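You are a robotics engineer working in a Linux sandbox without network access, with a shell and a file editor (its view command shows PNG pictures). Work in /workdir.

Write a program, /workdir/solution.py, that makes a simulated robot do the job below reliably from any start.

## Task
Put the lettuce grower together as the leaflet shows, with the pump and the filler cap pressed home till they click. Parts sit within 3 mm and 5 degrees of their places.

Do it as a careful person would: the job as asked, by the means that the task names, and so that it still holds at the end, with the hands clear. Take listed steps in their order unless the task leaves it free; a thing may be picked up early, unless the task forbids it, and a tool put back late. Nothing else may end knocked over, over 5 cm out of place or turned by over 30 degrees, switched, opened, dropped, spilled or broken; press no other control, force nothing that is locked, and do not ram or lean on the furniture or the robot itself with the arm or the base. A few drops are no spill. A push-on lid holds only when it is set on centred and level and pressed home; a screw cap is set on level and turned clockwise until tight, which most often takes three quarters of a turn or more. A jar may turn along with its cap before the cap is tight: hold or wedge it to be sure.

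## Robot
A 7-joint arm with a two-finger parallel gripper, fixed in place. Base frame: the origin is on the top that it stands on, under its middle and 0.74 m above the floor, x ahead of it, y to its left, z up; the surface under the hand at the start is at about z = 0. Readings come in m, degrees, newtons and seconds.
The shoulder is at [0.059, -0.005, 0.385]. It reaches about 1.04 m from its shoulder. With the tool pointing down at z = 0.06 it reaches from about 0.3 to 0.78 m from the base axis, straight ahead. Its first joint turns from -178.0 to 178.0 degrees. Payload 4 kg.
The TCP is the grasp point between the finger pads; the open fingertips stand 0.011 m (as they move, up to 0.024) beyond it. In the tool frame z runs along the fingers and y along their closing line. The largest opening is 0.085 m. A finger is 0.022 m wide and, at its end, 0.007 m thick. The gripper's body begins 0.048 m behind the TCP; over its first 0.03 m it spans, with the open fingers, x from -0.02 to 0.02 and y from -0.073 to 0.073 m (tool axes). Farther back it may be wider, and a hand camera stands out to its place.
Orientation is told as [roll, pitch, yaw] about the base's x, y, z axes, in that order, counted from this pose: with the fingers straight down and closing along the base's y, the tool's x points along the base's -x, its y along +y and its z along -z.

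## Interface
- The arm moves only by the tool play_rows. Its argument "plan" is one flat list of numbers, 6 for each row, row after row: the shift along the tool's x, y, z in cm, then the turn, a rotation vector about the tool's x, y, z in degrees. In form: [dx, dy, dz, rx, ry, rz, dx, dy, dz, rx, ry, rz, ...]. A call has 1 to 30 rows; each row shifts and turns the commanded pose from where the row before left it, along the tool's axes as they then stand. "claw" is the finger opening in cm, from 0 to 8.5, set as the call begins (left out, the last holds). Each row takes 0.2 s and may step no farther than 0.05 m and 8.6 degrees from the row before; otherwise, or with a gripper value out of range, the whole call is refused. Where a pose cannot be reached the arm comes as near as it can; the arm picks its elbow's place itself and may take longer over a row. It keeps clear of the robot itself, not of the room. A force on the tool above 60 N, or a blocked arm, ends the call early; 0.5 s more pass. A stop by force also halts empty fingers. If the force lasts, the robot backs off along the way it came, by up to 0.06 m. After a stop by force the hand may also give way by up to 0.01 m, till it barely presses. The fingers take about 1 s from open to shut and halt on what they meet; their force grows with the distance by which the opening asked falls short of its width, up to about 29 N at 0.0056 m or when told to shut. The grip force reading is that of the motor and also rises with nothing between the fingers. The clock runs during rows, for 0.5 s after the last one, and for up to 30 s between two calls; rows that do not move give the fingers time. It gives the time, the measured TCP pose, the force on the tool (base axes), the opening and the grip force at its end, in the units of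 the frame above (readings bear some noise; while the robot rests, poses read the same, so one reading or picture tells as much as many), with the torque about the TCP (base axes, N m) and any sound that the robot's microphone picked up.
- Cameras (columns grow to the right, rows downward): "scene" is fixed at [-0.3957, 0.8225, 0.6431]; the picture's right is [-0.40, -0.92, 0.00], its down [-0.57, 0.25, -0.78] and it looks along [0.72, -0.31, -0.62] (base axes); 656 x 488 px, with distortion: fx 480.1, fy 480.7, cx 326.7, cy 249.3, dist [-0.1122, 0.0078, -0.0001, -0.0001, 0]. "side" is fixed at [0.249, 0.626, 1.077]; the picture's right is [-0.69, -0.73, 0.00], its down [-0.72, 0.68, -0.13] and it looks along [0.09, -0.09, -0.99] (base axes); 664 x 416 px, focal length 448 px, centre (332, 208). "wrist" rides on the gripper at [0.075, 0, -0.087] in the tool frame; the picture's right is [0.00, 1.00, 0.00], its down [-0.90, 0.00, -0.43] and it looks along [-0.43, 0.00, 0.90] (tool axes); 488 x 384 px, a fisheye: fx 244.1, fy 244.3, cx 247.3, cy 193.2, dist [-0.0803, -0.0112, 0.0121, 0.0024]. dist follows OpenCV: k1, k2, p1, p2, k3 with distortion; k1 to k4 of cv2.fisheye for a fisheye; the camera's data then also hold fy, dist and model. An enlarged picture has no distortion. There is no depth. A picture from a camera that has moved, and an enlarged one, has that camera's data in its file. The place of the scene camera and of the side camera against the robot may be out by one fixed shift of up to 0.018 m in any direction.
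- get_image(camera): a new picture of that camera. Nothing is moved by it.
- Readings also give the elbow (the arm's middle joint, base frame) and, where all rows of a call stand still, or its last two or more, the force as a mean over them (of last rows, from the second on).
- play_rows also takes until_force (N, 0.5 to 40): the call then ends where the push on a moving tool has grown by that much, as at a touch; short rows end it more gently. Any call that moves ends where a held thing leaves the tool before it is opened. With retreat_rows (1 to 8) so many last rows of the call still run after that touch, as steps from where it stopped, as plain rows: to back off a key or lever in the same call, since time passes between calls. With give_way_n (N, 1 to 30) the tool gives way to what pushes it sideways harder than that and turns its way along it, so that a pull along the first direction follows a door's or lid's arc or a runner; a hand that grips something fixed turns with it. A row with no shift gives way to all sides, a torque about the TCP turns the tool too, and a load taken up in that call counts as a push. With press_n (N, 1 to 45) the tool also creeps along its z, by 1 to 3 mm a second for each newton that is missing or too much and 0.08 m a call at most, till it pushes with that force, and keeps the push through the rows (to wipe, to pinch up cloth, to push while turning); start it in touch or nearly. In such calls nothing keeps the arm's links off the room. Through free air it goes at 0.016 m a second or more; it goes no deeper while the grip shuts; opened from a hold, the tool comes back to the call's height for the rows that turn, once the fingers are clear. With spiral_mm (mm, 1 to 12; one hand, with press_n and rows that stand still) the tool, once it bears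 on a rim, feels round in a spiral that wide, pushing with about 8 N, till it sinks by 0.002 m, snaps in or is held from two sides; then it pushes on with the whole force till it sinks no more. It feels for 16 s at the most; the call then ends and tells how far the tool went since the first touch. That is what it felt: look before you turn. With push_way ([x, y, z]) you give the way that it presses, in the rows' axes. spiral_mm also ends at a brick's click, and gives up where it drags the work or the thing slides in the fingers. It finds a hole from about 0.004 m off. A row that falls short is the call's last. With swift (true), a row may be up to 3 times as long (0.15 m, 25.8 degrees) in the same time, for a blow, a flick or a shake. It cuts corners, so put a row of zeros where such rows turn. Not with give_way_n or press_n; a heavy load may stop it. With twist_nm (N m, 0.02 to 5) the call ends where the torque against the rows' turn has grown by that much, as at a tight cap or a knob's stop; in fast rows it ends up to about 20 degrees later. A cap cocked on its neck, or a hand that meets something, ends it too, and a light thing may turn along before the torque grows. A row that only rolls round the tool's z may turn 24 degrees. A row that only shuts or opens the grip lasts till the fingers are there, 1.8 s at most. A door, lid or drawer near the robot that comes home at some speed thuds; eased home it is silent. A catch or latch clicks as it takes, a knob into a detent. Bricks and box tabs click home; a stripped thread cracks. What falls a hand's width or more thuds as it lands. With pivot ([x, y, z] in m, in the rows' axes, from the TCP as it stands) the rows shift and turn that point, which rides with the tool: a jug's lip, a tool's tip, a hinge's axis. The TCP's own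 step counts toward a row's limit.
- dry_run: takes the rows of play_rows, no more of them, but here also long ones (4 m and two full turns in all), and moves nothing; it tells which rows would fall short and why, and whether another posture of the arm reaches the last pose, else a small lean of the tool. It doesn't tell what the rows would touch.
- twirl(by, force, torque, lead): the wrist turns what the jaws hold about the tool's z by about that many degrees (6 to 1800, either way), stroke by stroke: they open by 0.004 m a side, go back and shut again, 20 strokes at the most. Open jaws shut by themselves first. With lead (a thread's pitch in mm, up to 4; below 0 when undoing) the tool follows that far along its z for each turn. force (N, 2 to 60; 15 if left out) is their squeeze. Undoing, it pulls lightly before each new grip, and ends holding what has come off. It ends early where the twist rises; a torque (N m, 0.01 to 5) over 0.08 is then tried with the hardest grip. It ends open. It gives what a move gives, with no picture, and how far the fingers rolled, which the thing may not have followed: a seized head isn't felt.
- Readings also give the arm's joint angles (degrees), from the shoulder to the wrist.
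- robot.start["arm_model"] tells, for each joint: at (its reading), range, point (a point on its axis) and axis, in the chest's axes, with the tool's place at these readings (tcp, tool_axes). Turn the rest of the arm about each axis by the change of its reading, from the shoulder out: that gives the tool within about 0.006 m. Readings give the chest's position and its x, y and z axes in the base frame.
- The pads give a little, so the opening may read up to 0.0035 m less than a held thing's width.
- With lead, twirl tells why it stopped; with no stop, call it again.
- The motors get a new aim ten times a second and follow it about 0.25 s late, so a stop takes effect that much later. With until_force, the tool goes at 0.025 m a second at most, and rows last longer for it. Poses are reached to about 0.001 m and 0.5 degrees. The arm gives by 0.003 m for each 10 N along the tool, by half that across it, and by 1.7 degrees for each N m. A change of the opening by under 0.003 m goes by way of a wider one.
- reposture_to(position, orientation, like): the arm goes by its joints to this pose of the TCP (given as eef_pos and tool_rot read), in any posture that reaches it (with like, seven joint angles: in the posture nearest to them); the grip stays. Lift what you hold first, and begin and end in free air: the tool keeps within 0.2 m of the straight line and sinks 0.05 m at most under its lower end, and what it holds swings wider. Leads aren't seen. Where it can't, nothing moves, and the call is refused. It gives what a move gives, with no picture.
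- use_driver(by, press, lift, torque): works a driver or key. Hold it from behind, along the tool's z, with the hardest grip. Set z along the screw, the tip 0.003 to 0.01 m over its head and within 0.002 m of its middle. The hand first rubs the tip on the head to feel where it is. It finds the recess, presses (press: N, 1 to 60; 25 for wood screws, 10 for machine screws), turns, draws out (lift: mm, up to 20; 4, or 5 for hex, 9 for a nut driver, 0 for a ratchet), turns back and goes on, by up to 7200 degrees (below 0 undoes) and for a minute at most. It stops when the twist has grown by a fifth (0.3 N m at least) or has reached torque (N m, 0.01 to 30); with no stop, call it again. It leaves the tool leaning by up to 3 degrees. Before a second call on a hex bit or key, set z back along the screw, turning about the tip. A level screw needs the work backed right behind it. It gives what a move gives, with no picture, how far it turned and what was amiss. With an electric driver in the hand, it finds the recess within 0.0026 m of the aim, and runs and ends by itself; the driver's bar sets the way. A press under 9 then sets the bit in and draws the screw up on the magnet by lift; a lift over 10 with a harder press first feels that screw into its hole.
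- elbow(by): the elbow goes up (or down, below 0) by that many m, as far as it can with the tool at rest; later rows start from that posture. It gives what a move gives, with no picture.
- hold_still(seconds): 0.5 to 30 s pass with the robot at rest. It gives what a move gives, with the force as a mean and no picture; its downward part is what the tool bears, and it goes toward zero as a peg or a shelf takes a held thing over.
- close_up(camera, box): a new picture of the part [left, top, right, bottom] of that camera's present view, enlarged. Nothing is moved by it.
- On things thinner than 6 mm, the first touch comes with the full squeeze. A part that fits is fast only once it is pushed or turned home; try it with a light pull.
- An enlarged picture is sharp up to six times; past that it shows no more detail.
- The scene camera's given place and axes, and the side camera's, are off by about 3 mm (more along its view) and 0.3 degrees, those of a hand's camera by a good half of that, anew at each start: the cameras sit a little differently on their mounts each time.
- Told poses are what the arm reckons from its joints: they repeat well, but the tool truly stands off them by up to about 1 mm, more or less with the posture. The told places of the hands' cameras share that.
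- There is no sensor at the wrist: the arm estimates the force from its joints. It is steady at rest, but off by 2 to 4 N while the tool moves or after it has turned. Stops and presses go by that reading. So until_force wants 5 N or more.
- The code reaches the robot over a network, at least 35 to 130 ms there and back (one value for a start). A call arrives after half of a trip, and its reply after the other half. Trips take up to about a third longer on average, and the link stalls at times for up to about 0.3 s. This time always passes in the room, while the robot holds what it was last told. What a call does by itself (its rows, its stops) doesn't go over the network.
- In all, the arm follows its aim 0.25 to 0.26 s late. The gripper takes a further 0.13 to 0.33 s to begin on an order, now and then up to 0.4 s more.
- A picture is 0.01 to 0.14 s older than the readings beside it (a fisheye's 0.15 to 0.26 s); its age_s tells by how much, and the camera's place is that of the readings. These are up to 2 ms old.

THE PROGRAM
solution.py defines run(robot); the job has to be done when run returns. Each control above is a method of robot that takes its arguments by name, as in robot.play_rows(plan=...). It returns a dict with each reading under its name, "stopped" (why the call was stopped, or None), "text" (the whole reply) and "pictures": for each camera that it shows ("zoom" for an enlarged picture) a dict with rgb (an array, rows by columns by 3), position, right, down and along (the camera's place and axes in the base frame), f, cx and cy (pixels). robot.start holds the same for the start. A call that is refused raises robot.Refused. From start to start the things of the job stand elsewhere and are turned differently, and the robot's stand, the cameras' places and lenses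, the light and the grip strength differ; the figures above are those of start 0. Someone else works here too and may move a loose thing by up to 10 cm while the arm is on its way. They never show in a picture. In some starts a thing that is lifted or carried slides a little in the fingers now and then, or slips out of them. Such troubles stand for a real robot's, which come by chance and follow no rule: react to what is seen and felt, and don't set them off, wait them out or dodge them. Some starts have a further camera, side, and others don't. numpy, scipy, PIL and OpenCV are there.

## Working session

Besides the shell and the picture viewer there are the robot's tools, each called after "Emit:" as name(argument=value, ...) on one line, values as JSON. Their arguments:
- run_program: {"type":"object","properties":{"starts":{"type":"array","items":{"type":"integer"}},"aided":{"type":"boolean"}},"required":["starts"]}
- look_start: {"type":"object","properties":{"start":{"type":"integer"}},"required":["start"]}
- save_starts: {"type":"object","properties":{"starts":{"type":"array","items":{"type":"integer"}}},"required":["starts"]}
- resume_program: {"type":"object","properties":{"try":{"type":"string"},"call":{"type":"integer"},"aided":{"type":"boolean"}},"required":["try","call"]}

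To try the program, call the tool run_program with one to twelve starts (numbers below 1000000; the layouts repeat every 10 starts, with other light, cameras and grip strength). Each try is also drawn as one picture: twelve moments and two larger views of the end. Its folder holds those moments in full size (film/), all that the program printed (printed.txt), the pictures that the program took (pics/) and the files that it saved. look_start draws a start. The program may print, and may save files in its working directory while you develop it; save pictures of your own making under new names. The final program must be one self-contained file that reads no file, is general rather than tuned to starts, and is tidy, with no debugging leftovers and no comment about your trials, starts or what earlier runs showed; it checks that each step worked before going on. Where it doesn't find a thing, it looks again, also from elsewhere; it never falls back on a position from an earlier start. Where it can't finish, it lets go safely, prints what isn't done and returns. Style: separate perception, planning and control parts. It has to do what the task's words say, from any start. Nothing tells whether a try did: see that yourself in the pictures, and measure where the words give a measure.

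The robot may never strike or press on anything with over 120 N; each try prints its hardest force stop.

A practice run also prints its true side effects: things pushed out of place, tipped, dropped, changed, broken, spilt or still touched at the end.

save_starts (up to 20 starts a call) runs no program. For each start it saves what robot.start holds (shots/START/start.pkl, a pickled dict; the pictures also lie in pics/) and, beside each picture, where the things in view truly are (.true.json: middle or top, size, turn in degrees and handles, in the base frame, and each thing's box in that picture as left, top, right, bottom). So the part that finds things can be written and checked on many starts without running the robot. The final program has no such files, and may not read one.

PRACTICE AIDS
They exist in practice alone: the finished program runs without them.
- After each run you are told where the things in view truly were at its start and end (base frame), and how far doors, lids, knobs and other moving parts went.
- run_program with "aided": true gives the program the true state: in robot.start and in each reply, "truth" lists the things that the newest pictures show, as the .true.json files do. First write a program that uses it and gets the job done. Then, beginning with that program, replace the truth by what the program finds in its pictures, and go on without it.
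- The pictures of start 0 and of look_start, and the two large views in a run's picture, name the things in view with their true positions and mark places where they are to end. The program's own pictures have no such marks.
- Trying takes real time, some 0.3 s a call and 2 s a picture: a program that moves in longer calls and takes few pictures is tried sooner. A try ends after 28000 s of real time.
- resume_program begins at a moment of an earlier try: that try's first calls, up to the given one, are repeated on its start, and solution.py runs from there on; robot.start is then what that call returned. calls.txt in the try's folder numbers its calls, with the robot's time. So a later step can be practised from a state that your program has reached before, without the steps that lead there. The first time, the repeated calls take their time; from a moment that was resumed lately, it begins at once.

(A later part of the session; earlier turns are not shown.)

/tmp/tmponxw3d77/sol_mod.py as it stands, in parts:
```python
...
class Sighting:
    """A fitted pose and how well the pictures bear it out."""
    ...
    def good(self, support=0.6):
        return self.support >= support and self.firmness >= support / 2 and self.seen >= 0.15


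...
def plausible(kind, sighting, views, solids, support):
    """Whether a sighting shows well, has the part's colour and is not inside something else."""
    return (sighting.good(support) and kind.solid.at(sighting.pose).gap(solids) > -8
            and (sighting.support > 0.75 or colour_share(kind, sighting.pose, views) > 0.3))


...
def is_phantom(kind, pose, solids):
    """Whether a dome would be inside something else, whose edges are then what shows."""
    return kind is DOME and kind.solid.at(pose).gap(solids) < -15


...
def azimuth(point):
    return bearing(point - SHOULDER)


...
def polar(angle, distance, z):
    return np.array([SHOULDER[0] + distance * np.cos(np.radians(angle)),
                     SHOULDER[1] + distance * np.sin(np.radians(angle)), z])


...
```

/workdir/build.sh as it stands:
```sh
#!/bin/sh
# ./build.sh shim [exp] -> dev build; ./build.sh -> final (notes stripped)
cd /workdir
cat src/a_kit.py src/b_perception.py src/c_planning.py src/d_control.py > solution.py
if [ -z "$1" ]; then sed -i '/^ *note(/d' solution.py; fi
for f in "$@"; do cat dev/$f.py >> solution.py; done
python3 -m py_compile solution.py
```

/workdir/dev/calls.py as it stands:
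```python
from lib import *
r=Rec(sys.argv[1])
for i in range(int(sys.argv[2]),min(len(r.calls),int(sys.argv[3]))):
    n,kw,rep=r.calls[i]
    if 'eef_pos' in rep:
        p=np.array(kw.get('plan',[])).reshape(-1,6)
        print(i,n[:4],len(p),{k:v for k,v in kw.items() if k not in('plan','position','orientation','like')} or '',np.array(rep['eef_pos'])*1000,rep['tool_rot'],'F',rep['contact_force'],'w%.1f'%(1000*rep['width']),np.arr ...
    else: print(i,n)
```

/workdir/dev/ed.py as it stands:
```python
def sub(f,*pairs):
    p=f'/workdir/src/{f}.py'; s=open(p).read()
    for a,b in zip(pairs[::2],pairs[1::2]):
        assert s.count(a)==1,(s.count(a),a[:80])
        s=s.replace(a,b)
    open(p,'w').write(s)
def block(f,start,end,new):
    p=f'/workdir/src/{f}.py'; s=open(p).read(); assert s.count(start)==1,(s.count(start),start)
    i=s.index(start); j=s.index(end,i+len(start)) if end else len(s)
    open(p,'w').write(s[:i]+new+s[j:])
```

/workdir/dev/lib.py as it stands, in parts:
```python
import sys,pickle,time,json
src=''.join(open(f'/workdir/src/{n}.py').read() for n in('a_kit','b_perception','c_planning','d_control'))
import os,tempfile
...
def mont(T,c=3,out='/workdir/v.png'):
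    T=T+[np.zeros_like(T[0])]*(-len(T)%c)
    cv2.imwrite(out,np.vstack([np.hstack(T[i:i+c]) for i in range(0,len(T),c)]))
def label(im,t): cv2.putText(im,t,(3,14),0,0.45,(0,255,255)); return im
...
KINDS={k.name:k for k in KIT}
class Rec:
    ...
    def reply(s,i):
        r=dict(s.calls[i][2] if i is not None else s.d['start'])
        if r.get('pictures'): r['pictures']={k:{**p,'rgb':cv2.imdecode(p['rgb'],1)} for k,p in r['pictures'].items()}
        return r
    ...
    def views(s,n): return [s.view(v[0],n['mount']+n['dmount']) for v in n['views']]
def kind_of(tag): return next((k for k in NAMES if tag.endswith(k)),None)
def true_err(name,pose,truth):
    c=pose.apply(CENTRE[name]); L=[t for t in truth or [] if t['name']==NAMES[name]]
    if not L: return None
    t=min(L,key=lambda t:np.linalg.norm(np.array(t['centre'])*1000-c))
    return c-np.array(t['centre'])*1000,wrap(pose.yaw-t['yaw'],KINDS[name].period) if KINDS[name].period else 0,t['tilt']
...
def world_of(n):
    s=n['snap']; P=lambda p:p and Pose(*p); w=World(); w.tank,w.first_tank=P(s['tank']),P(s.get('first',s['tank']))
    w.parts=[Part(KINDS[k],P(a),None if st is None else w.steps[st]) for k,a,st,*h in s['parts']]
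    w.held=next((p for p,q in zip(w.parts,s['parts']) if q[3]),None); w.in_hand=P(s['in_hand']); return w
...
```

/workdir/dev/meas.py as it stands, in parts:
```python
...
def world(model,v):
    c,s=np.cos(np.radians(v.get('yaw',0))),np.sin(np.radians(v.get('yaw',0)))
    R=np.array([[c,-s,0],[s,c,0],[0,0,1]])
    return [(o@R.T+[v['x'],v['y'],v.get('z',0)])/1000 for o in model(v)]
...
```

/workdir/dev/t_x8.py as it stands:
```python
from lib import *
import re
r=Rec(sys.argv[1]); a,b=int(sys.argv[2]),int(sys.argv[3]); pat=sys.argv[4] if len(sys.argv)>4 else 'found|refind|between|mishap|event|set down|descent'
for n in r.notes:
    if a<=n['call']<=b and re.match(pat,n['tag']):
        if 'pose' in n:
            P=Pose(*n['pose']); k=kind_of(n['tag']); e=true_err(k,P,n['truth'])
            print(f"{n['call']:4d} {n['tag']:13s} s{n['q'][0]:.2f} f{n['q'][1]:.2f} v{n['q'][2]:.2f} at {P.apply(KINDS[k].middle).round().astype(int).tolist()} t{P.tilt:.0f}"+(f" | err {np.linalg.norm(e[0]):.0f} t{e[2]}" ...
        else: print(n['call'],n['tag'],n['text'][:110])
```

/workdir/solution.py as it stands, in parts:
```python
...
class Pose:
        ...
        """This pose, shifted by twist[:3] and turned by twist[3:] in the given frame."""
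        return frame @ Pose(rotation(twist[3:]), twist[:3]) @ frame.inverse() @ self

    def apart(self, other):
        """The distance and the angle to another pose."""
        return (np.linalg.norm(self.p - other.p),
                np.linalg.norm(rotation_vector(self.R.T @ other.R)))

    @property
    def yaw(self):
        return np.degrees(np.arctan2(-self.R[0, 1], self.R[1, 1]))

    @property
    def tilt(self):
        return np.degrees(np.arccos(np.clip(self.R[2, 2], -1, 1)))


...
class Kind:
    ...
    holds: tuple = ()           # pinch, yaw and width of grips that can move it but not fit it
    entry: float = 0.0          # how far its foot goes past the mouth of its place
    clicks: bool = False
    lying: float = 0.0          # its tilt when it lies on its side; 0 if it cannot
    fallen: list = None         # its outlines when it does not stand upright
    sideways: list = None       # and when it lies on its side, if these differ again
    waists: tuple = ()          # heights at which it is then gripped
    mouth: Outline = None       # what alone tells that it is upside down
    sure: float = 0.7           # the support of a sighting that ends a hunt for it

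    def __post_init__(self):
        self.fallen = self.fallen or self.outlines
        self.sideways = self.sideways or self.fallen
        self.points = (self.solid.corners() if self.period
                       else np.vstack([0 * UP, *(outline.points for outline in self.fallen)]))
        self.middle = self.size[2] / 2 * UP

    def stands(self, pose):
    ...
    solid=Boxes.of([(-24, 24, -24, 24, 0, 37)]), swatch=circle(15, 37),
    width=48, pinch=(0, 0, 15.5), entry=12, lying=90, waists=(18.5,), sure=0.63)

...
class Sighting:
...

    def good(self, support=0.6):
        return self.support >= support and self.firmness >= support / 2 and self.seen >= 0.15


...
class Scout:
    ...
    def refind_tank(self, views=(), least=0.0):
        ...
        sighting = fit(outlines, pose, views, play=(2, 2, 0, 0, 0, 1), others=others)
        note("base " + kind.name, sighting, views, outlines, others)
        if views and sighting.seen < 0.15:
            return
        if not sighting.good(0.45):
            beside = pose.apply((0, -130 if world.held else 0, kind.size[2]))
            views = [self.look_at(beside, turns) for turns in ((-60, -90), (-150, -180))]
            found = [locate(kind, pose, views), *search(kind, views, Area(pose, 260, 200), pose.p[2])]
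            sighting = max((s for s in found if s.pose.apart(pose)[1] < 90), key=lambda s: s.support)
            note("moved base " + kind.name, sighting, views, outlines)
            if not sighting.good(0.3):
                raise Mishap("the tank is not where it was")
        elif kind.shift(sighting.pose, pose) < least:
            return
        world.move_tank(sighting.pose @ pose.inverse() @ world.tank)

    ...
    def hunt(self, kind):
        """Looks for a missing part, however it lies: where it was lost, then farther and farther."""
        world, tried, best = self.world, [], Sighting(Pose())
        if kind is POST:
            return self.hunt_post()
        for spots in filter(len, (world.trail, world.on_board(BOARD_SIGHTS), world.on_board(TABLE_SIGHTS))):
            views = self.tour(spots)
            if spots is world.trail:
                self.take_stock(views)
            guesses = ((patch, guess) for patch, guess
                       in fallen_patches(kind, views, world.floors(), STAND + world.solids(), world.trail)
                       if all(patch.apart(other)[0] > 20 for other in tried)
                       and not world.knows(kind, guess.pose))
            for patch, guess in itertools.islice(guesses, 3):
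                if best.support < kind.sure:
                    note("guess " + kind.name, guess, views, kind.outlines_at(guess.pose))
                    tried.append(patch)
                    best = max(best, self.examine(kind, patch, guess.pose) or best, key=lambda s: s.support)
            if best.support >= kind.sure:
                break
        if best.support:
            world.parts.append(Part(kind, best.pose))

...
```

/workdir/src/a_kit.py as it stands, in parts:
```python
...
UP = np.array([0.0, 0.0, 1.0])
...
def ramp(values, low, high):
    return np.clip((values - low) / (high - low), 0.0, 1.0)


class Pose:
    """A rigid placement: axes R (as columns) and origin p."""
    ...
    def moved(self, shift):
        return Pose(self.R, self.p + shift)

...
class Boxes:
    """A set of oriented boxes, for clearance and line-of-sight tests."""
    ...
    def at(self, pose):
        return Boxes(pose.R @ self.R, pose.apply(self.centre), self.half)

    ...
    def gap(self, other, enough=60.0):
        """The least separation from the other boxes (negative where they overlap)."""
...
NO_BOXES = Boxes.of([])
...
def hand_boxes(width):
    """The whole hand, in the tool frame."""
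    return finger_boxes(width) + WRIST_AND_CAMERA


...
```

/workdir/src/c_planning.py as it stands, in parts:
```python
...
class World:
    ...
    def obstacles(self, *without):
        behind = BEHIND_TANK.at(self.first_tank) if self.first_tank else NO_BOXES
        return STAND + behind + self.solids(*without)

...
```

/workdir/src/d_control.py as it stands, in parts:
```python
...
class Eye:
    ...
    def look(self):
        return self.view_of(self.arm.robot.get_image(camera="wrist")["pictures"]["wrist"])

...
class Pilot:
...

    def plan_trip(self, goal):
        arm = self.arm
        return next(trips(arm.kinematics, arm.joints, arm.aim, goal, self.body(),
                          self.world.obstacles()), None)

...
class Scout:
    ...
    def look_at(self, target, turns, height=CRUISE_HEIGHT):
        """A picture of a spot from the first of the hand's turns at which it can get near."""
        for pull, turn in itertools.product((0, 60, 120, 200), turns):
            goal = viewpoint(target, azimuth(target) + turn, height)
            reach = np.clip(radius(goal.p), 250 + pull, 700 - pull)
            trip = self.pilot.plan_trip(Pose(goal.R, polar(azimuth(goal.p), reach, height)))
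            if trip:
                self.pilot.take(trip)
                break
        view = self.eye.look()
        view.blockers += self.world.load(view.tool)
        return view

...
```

```bash
cd /workdir/dev; python3 t_x8.py 072_start19 655 700 'dropped|found|guess|refind|between|mishap|event|set down|descent|moved' | cut -c1-130; echo; python3 t_x8.py 072_start17 715 790 'dropped|found|guess|refind|between|mishap|event|set down|descent|moved|stock' | cut -c1-130; python3 calls.py 072_start17 778 785 j | cut -c1-200; python3 - <<'E'
from lib import *
T=[]
for run,lo in(('072_start19',660),('072_start17',719)):
    r=Rec(run)
    ids=[i for i,c in enumerate(r.calls) if i>=lo and c[0]=='get_image' and c[1].get('camera')=='scene'][:2]
    for i in ids:
        im=list(r.reply(i)['pictures'].values())[0]['rgb'][...,::-1]; T.append(label(np.ascontiguousarray(im),f'{run} {i}'))
mont(T,2)
E
```

```text
 657 between hood  s0.97 f0.95 v1.00 at [-93, 454, 24] t0 | err 1 t0
660 event play_rows heard=thud stopped=None w=0.0403 at=[0.3219, 0.3712, 0.313]
662 dropped hood row 25/28
662 mishap the hood has left the fingers
 676 guess hood    s0.53 f0.48 v1.00 at [256, 544, 24] t0 | err 4 t180
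 680 found hood    s0.46 f0.45 v1.00 at [252, 544, 24] t0 | err 3 t180
 697 refind hood   s0.33 f0.20 v0.69 at [253, 545, 24] t0 | err 4 t180
697 mishap the hood is not where it was

 716 between hood  s0.91 f0.66 v1.00 at [-42, 303, 24] t0 | err 1 t0
719 event play_rows heard=thud stopped=None w=0.0405 at=[0.2911, 0.2948, 0.3142]
721 dropped hood row 22/30
721 mishap the hood has left the fingers
 733 guess hood    s0.49 f0.40 v0.57 at [332, 298, 106] t0 | err 155 t90
 737 found hood    s0.13 f0.05 v0.93 at [337, 306, 106] t0 | err 155 t90
 737 guess hood    s0.39 f0.13 v0.65 at [356, 310, 107] t0 | err 168 t90
 741 found hood    s0.12 f0.06 v0.88 at [352, 302, 106] t0 | err 168 t90
 741 guess hood    s0.30 f0.25 v0.89 at [238, 228, 106] t0 | err 111 t90
 745 found hood    s0.14 f0.07 v0.95 at [246, 217, 106] t0 | err 123 t90
 753 guess hood    s0.42 f0.40 v0.79 at [215, 358, 25] t0 | err 56 t90
 757 found hood    s0.66 f0.15 v0.95 at [210, 367, 50] t47 | err 44 t90
 757 guess hood    s0.32 f0.17 v0.63 at [326, 263, 147] t0 | err 152 t90
 761 found hood    s0.10 f0.06 v0.99 at [322, 265, 147] t0 | err 187 t90
 761 guess hood    s0.26 f0.07 v0.44 at [280, 245, 106] t0 | err 116 t90
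 765 found hood    s0.16 f0.07 v0.94 at [263, 207, 106] t0 | err 195 t90
 779 guess hood    s0.17 f0.07 v0.66 at [174, 297, 25] t0 | err 68 t90
 783 found hood    s0.10 f0.03 v0.73 at [188, 301, 24] t0 | err 57 t90
 783 guess hood    s0.26 f0.19 v0.57 at [368, 234, 106] t0 | err 190 t90
784 event play_rows heard=None stopped=stopped in row 18: the force on the tool passed its limit at 66 N (the readings a
784 mishap the arm stopped short: stopped in row 18: the force on the tool passed its limit at 66 N (the readings are fro
 790 guess hood    s0.46 f0.41 v0.63 at [331, 310, 107] t0 | err 148 t90
778 get_image
779 play 16  [174.1 297.8 189.9] [0.1, 0.3, 9.2] F [0.0, -1.1, -0.4] w85.1 [ 20  54 -80 126  63  63  53]  
780 get_image
781 play 17  [176.1 299.4 189.9] [-0.1, 0.1, -110.8] F [3.8, 0.2, -1.3] w85.1 [ 30  35 -54 126  45  41 -46]  
782 get_image
783 play 19  [384.4 231.4 259.7] [-1.8, -0.6, -22.6] F [-0.1, -0.4, 5.2] w86.4 [ -9  55 -86 106  57  80  66]  stopped in row 18: the force on the tool pass
784 get_image
```

View /workdir/v.png

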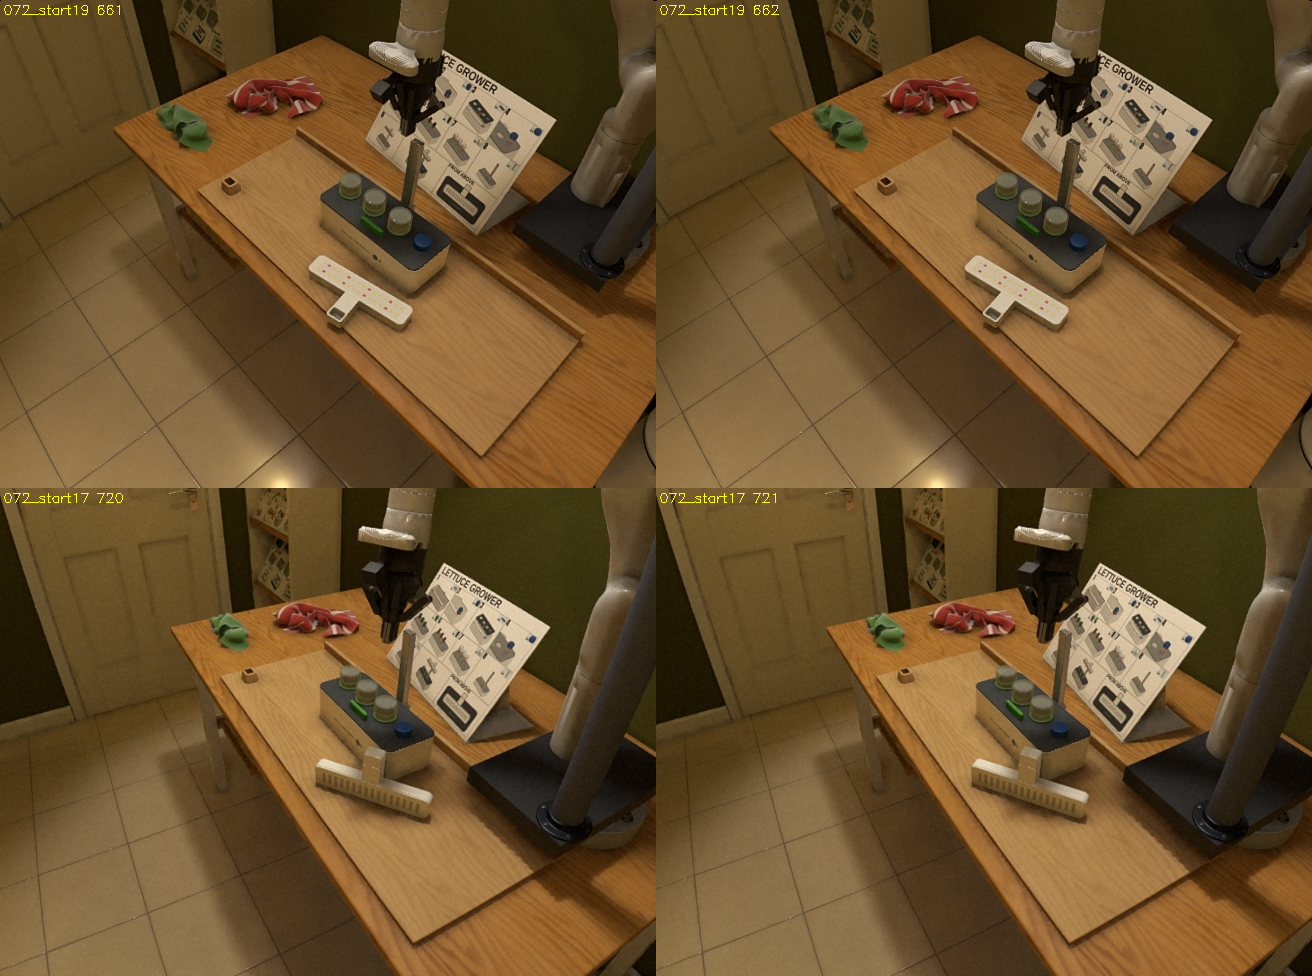

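```bash
cd /workdir/dev; cat > t_look.py <<'E'
from lib import *
import glob,collections
cnt=collections.Counter(); near=[]; slips=[]
for d in sorted(glob.glob('/workdir/runs/*/rec.pkl')):
    run=d.split('/')[-2]
    if int(run[:3])<48: continue
    try: r=Rec(run)
    except Exception as e: continue
    seen=set()
    for n in r.notes:
        t=n['tag']
        if 'pose' in n and n['snap']['tank'] and (t.startswith(('calibrate','found','moved base')) or t.startswith(('verify','base')) and len(n['views'])==2):
            w=world_of(n); ob=w.obstacles()
            for v in n['views']:
                if v[0] in seen or v[0] is None: continue
                seen.add(v[0]); T=Pose(v[1],v[2]); g=hand_boxes(85).at(T).gap(ob,30); cnt[t.split()[0]]+=1
                if g<12: near.append((run,v[0],t,round(g),T.p.round().tolist()))
    last=None
    for i,(name,kw,rep) in enumerate(r.calls):
        if name=='play_rows':
            if kw.get('claw')==0: last=(i,rep['time_s'],rep['width'],np.array(rep['eef_pos']))
            if 'held thing left' in str(rep.get('stopped')) and last: slips.append((run,i,round(rep['time_s']-last[1],1),round(last[2]*1000),round(1000*np.linalg.norm(np.array(rep['eef_pos'])-last[3])),rep['stopped'][8:18],len(kw['plan'])//6))
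print(cnt); [print(x) for x in near[:40]]; print(len(near)); [print(s) for s in slips]
E
python3 t_look.py | cut -c1-130; grep -n "def obstacles" -A16 ../src/c_planning.py
```

```text
Counter({'found': 898, 'calibrate': 256, 'base': 256, 'moved': 14})
('050_start65', 14, 'found hood', 8, [-68.0, 293.0, 190.0])
('055_start9100', 28, 'found pump', 4, [219.0, 550.0, 191.0])
('055_start9100', 30, 'found pump', 2, [218.0, 549.0, 191.0])
('055_start9100', 38, 'found pump', 5, [218.0, 549.0, 189.0])
('055_start9100', 40, 'found pump', 1, [218.0, 548.0, 190.0])
('055_start9100', 48, 'found pump', 5, [219.0, 549.0, 191.0])
('055_start9100', 50, 'found pump', 1, [218.0, 547.0, 190.0])
('055_start9100', 58, 'found pump', 9, [217.0, 546.0, 190.0])
('055_start9100', 60, 'found pump', 1, [220.0, 549.0, 190.0])
('055_start9100', 68, 'found pump', 4, [218.0, 550.0, 190.0])
('055_start9100', 70, 'found pump', 1, [217.0, 548.0, 190.0])
('055_start9100', 78, 'found pump', 6, [218.0, 548.0, 190.0])
('055_start9100', 80, 'found pump', 1, [217.0, 548.0, 190.0])
('055_start9100', 88, 'found pump', 8, [217.0, 546.0, 191.0])
('055_start9100', 90, 'found pump', 2, [220.0, 549.0, 191.0])
('061_start37135', 187, 'found deck', 12, [40.0, 308.0, 190.0])
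('061_start37135', 325, 'found deck', 11, [42.0, 308.0, 191.0])
('067_start30127', 832, 'found dome', -14, [293.0, 92.0, 191.0])
('067_start30127', 834, 'found dome', -19, [295.0, 92.0, 191.0])
('071_start10', 555, 'found hood', 0, [346.0, 367.0, 218.0])
('071_start10', 564, 'base deck', 9, [370.0, 410.0, 218.0])
('071_start10', 572, 'base deck', 4, [299.0, 412.0, 218.0])
('071_start10', 575, 'base deck', 4, [273.0, 395.0, 218.0])
('071_start13', 440, 'base deck', 10, [346.0, 255.0, 218.0])
('071_start13', 443, 'base deck', 4, [316.0, 248.0, 218.0])
('071_start13', 449, 'base deck', 4, [417.0, 252.0, 218.0])
('071_start29', 505, 'base deck', 6, [297.0, 411.0, 219.0])
('071_start29', 507, 'base deck', 6, [271.0, 395.0, 219.0])
('071_start29', 509, 'base deck', 7, [368.0, 410.0, 220.0])
('072_start17', 880, 'found hood', 5, [292.0, 233.0, 218.0])
('072_start18', 610, 'base deck', 10, [343.0, 253.0, 220.0])
('072_start18', 612, 'base deck', 6, [313.0, 246.0, 220.0])
('072_start18', 614, 'base deck', 6, [414.0, 251.0, 220.0])
('072_start19', 682, 'base deck', 4, [297.0, 409.0, 218.0])
('072_start19', 684, 'base deck', 4, [270.0, 393.0, 218.0])
('072_start19', 686, 'base deck', 5, [367.0, 407.0, 218.0])
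('072_start19', 750, 'found hood', 4, [332.0, 418.0, 218.0])
('072_start19', 754, 'found hood', 5, [332.0, 418.0, 218.0])
38
('048_start64', 129, 3.1, 40, 200, 'in row 13:', 17)
('048_start65', 122, 3.2, 40, 190, 'in row 13:', 17)
('048_start65', 269, 2.2, 48, 126, 'in row 8: ', 17)
('051_start79', 79, 2.1, 8, 114, 'in row 7: ', 19)
('058_start26123', 153, 1.9, 30, 114, 'in row 7: ', 16)
('060_start24121', 136, 2.0, 40, 99, 'in row 7: ', 17)
('060_start24121', 198, 2.5, 30, 145, 'in row 10:', 16)
('060_start75', 141, 3.1, 40, 189, 'in row 13:', 17)
('060_start9100', 97, 2.0, 40, 100, 'in row 8: ', 17)
('061_start36139', 117, 3.3, 40, 219, 'in row 14:', 17)
('061_start37135', 58, 4.4, 8, 227, 'in row 19:', 24)
('061_start39136', 190, 4.2, 30, 283, 'in row 17:', 17)
('062_start37135', 236, 2.1, 48, 127, 'in row 8: ', 17)
('067_start30127', 238, 3.2, 48, 201, 'in row 13:', 17)
('067_start44146', 134, 2.3, 40, 117, 'in row 9: ', 17)
('067_start49151', 28, 2.2, 40, 101, 'in row 8: ', 14)
('069_start30127', 132, 2.0, 48, 108, 'in row 7: ', 24)
('070_start12', 190, 13.4, 30, 501, 'in row 13:', 14)
('072_start17', 122, 2.3, 40, 108, 'in row 9: ', 15)
('072_start18', 448, 2.3, 48, 136, 'in row 10:', 17)
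('072_start19', 99, 2.0, 8, 115, 'in row 8: ', 19)
('072_start19', 390, 3.1, 48, 197, 'in row 13:', 17)
('072_start19', 489, 2.6, 48, 148, 'in row 10:', 17)
221:    def obstacles(self, *without):
222-        behind = BEHIND_TANK.at(self.first_tank) if self.first_tank else NO_BOXES
223-        return STAND + behind + self.solids(*without)
224-
225-    def board(self, margin=0.0):
226-        return Area(self.first_tank @ BOARD_MIDDLE, *(half + margin for half in BOARD_HALF))
227-
228-    def on_board(self, spots):
229-        return self.board().frame.apply([(*spot, 0) for spot in spots])
230-
231-    def floors(self):
232-        """The levels on which a part may come to rest, from the top down."""
233-        board = self.board()
234-        floors = [Area(self.tank.moved((82 if self.fitted(DECK) else 4) * UP), *TANK.size[:2]), board,
235-                  Area(board.frame.at_height(0), board.half_x + 200, board.half_y + 50)]
236-        if len(self.fitted(DOME)) == KIT[DOME]:
237-            floors.insert(0, Area(self.tank @ Pose(p=(np.mean(HOLES), 0, 123)), 95, 24))
```

```bash
cd /workdir/dev; python3 - <<'E'
from ed import *
sub('d_control','''    def plan_trip(self, goal):
''','''    def with_room(self, pose):
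        """The pose, raised if need be till the hand is clear of everything."""
        body, obstacles = self.body(), self.world.obstacles()
        raised = (pose.moved(rise * UP) for rise in range(0, 151, 15))
        return next((higher for higher in raised if body.at(higher).gap(obstacles, 15) >= 12), pose)

    def plan_trip(self, goal):
''','''            trip = self.pilot.plan_trip(Pose(goal.R, polar(azimuth(goal.p), reach, height)))
''','''            goal = self.pilot.with_room(Pose(goal.R, polar(azimuth(goal.p), reach, height)))
            trip = self.pilot.plan_trip(goal)
''')
E
python3 t_x8.py 072_start18 34 150 'dropped|found|refind|mishap|event|set down|descent|moved|insert|verify|free|held' | cut -c1-130; echo; python3 t_x8.py 072_start17 330 480 'dropped|found|refind|mishap|event|set down|descent|moved|insert|verify|free' | cut -c1-130
```

```text
34 dropped pump row 9/14
34 mishap the pump has left the fingers
  45 verify pump   s0.53 f0.12 v1.00 at [272, 259, 44] t3 | err 3 t19
  45 free pump     s0.74 f0.35 v1.00 at [271, 258, 43] t12 | err 3 t19
  47 refind pump   s0.42 f0.25 v1.00 at [272, 257, 43] t12 | err 2 t19
54 descent None
  57 refind pump   s0.55 f0.40 v1.00 at [273, 255, 43] t12 | err 1 t19
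  69 held pump     s0.39 f0.17 v0.95 at [264, 253, 77] t4 | err 17 t17
73 insert proud 3.7 F [-0.9, 0.4, 1.5] click False
  79 held pump     s0.38 f0.16 v0.95 at [264, 253, 77] t5 | err 17 t18
83 insert proud 3.7 F [0.4, -1.3, 0.9] click False
  89 held pump     s0.38 f0.16 v0.95 at [264, 253, 77] t5 | err 17 t17
93 insert proud 3.8 F [0.7, -0.1, 2.6] click False
  99 held pump     s0.39 f0.17 v0.96 at [264, 253, 76] t3 | err 17 t17
103 insert proud 3.9 F [-1.3, -0.5, 1.9] click False
 109 held pump     s0.43 f0.21 v0.94 at [264, 252, 76] t3 | err 16 t17
 114 held pump     s0.43 f0.19 v0.87 at [277, 260, 60] t3 | err 10 t18
118 insert proud 22.2 F [-0.5, -2.0, 2.1] click False
 124 held pump     s0.48 f0.20 v0.87 at [279, 261, 59] t2 | err 9 t19
130 insert proud 19.8 F [-0.2, -0.9, -0.1] click False
131 mishap the pump does not go into its place
138 set down 19.2 [-1.3, 0.4, 0.9]
 144 refind pump   s0.94 f0.92 v1.00 at [273, 415, 30] t0 | err 1 t0

330 dropped pod row 12/16
330 mishap the pod has left the fingers
 341 verify pod    s0.57 f0.14 v1.00 at [332, 258, 84] t0 | err 90 t100
 341 free pod      s0.56 f0.19 v1.00 at [331, 258, 84] t1 | err 90 t100
 349 found pod     s0.40 f0.15 v0.58 at [132, 157, 25] t84 | err 321 t100
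 353 found pod     s0.66 f0.33 v1.00 at [410, 293, 115] t105 | err 1 t100
 357 found pod     s0.48 f0.29 v0.85 at [411, 291, 107] t84 | err 8 t100
 369 found pod     s0.57 f0.57 v0.71 at [137, 158, 25] t84 | err 316 t100
 373 found pod     s0.44 f0.23 v1.00 at [314, 184, 107] t84 | err 145 t100
 381 found pod     s0.69 f0.21 v0.51 at [17, 207, 20] t108 | err 412 t100
 398 found pod     s0.22 f0.16 v0.59 at [300, 186, 25] t84 | err 177 t100
 402 found pod     s0.59 f0.31 v0.74 at [379, 160, 25] t84 | err 163 t100
 406 found pod     s0.33 f0.27 v0.22 at [60, 189, 25] t84 | err 375 t100
406 mishap no grip on the pod is free and within reach
412 mishap the arm finds no way to change its posture
 427 found pod     s0.44 f0.07 v1.00 at [-117, 68, 13] t84 | err 581 t100
 437 found pod     s0.83 f0.24 v0.42 at [14, 207, 19] t96 | err 415 t100
437 mishap no grip on the pod is free and within reach
 447 found pod     s0.39 f0.32 v0.72 at [-96, 167, 31] t0 | err 527 t100
 451 found pod     s0.72 f0.41 v1.00 at [409, 293, 119] t113 | err 5 t100
 453 refind pod    s0.58 f0.39 v1.00 at [413, 296, 119] t113 | err 7 t100
459 descent None
 462 refind pod    s0.44 f0.35 v1.00 at [416, 296, 119] t113 | err 9 t100
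468 descent None
 471 refind pod    s0.52 f0.39 v1.00 at [415, 295, 119] t113 | err 8 t100
477 descent None
 480 refind pod    s0.48 f0.31 v1.00 at [414, 294, 119] t113 | err 7 t100
```

```bash
cd /workdir/dev; cat > t_found.py <<'E'
from lib import *
import glob
rows=[]
for d in sorted(glob.glob('/workdir/runs/*/rec.pkl')):
    run=d.split('/')[-2]
    if int(run[:3])<27 or run[:3]=='068': continue
    try: r=Rec(run)
    except Exception as e: continue
    for n in r.notes:
        if n['tag'].startswith('found') and 'pose' in n and n['truth']:
            k=kind_of(n['tag'])
            if k=='post': continue
            P=Pose(*n['pose']); e=true_err(k,P,n['truth']); s=Sighting(P,*n['q'])
            if not s.good(0.4) or not plausible(KINDS[k],s,r.views(n),NO_BOXES,0.4) or is_phantom(KINDS[k],P,Boxes(*n['others'])): continue
            ok=e is not None and np.linalg.norm(e[0])<20
            rows.append((k,ok,*n['q'],s.support*ramp(s.seen,0,0.8)))
for k in sorted({r[0] for r in rows}):
    for ok in (True,False):
        L=sorted([r for r in rows if r[0]==k and r[1]==ok],key=lambda r:r[5])
        print(k,ok,len(L),' '.join(f'{r[5]:.2f}({r[2]:.2f}/v{r[4]:.1f})' for r in (L[:9] if ok else L[-9:])))
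E
python3 t_found.py
```

```text
basket True 62 0.45(0.82/v0.4) 0.61(0.86/v0.6) 0.61(0.91/v0.5) 0.64(0.89/v0.6) 0.81(0.81/v1.0) 0.85(0.85/v1.0) 0.86(0.86/v1.0) 0.88(0.88/v1.0) 0.89(0.89/v1.0)
basket False 0 
deck True 22 0.85(0.85/v0.9) 0.85(0.85/v1.0) 0.85(0.85/v1.0) 0.85(0.85/v0.9) 0.86(0.86/v0.9) 0.87(0.87/v0.9) 0.87(0.87/v0.9) 0.88(0.88/v0.9) 0.88(0.88/v1.0)
deck False 0 
dome True 106 0.48(0.48/v1.0) 0.51(0.51/v1.0) 0.53(0.53/v1.0) 0.53(0.53/v1.0) 0.53(0.53/v1.0) 0.53(0.53/v1.0) 0.55(0.55/v1.0) 0.56(0.56/v1.0) 0.56(0.56/v1.0)
dome False 1 0.56(0.56/v1.0)
filler cap True 72 0.61(0.61/v1.0) 0.66(0.66/v1.0) 0.96(0.96/v1.0) 0.96(0.96/v1.0) 0.97(0.97/v1.0) 0.97(0.97/v1.0) 0.97(0.97/v1.0) 0.98(0.98/v1.0) 0.98(0.98/v1.0)
filler cap False 0 
hood True 24 0.43(0.43/v1.0) 0.44(0.44/v1.0) 0.46(0.46/v1.0) 0.46(0.46/v1.0) 0.46(0.46/v1.0) 0.48(0.48/v1.0) 0.49(0.49/v1.0) 0.49(0.49/v1.0) 0.49(0.49/v1.0)
hood False 2 0.65(0.65/v1.0) 0.65(0.65/v1.0)
pod True 27 0.48(0.48/v0.9) 0.66(0.66/v1.0) 0.69(0.69/v1.0) 0.72(0.72/v1.0) 0.74(0.74/v1.0) 0.81(0.81/v1.0) 0.82(0.82/v1.0) 0.83(0.83/v1.0) 0.87(0.87/v1.0)
pod False 13 0.47(0.49/v0.8) 0.47(0.47/v1.0) 0.47(0.47/v1.0) 0.49(0.64/v0.6) 0.50(0.57/v0.7) 0.53(0.53/v1.0) 0.54(0.59/v0.7) 0.56(0.61/v0.7) 0.57(0.57/v1.0)
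pump True 33 0.52(0.52/v1.0) 0.53(0.53/v1.0) 0.61(0.63/v0.8) 0.75(0.75/v1.0) 0.85(0.85/v0.9) 0.86(0.86/v0.8) 0.88(0.88/v0.8) 0.88(0.88/v0.9) 0.88(0.88/v1.0)
pump False 4 0.29(0.74/v0.3) 0.30(0.59/v0.4) 0.32(0.69/v0.4) 0.36(0.56/v0.5)
```

```bash
cd /workdir/dev; python3 - <<'E'
from ed import *
sub('a_kit','''    sure: float = 0.7           # the support of a sighting that ends a hunt for it
''','''    sure: float = 0.6           # the trust in a sighting that ends a hunt for it
''','sure=0.63)','sure=0.5)')
sub('b_perception','''    def good(self, support=0.6):
''','''    @property
    def trust(self):
        return self.support * ramp(self.seen, 0, 0.8)

    def good(self, support=0.6):
''')
sub('d_control','if best.support < kind.sure:','if best.trust < kind.sure:','if best.support >= kind.sure:','if best.trust >= kind.sure:',
'key=lambda s: s.support)\n            if best.trust','key=lambda s: s.trust)\n            if best.trust','        if best.support:\n','        if best.trust:\n')
E
cd ..; ./build.sh; cp solution.py final_v7.py; rm -rf src_v7; cp -r src src_v7; awk 'length>110' solution.py | wc -l; grep -n "note(" solution.py; python3 -m pyflakes solution.py 2>&1 | head; wc -l solution.py; grep -n "def hunt(self" -A24 solution.py
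```

```text
0
python3.13: No module named pyflakes
2477 solution.py
2141:    def hunt(self, kind):
2142-        """Looks for a missing part, however it lies: where it was lost, then farther and farther."""
2143-        world, tried, best = self.world, [], Sighting(Pose())
2144-        if kind is POST:
2145-            return self.hunt_post()
2146-        for spots in filter(len, (world.trail, world.on_board(BOARD_SIGHTS), world.on_board(TABLE_SIGHTS))):
2147-            views = self.tour(spots)
2148-            if spots is world.trail:
2149-                self.take_stock(views)
2150-            guesses = ((patch, guess) for patch, guess
2151-                       in fallen_patches(kind, views, world.floors(), STAND + world.solids(), world.trail)
2152-                       if all(patch.apart(other)[0] > 20 for other in tried)
2153-                       and not world.knows(kind, guess.pose))
2154-            for patch, guess in itertools.islice(guesses, 3):
2155-                if best.trust < kind.sure:
2156-                    tried.append(patch)
2157-                    best = max(best, self.examine(kind, patch, guess.pose) or best, key=lambda s: s.trust)
2158-            if best.trust >= kind.sure:
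2159-                break
2160-        if best.trust:
2161-            world.parts.append(Part(kind, best.pose))
2162-
2163-    def confirm(self, part):
2164-        """Sees how a part that was set down has come to rest."""
2165-        kind, pose = part.kind, part.pose
```

```bash
cd /workdir && cmp solution.py final_v7.py && echo same && wc -l solution.py && python3 -c "import ast;ast.parse(open('solution.py').read());print('ok')" && ls
```

```text
same
2477 solution.py
ok
__pycache__
build.sh
dev
final_v1.py
final_v2.py
final_v3.py
final_v4.py
final_v5.py
final_v6.py
final_v7.py
m_scene.png
m_side.png
m_wrist.png
pics
runs
shots
solution.py
src
src_v1
src_v2
src_v3
src_v4
src_v5
src_v6
src_v7
start0
v.png
v1.png
v2.png
```

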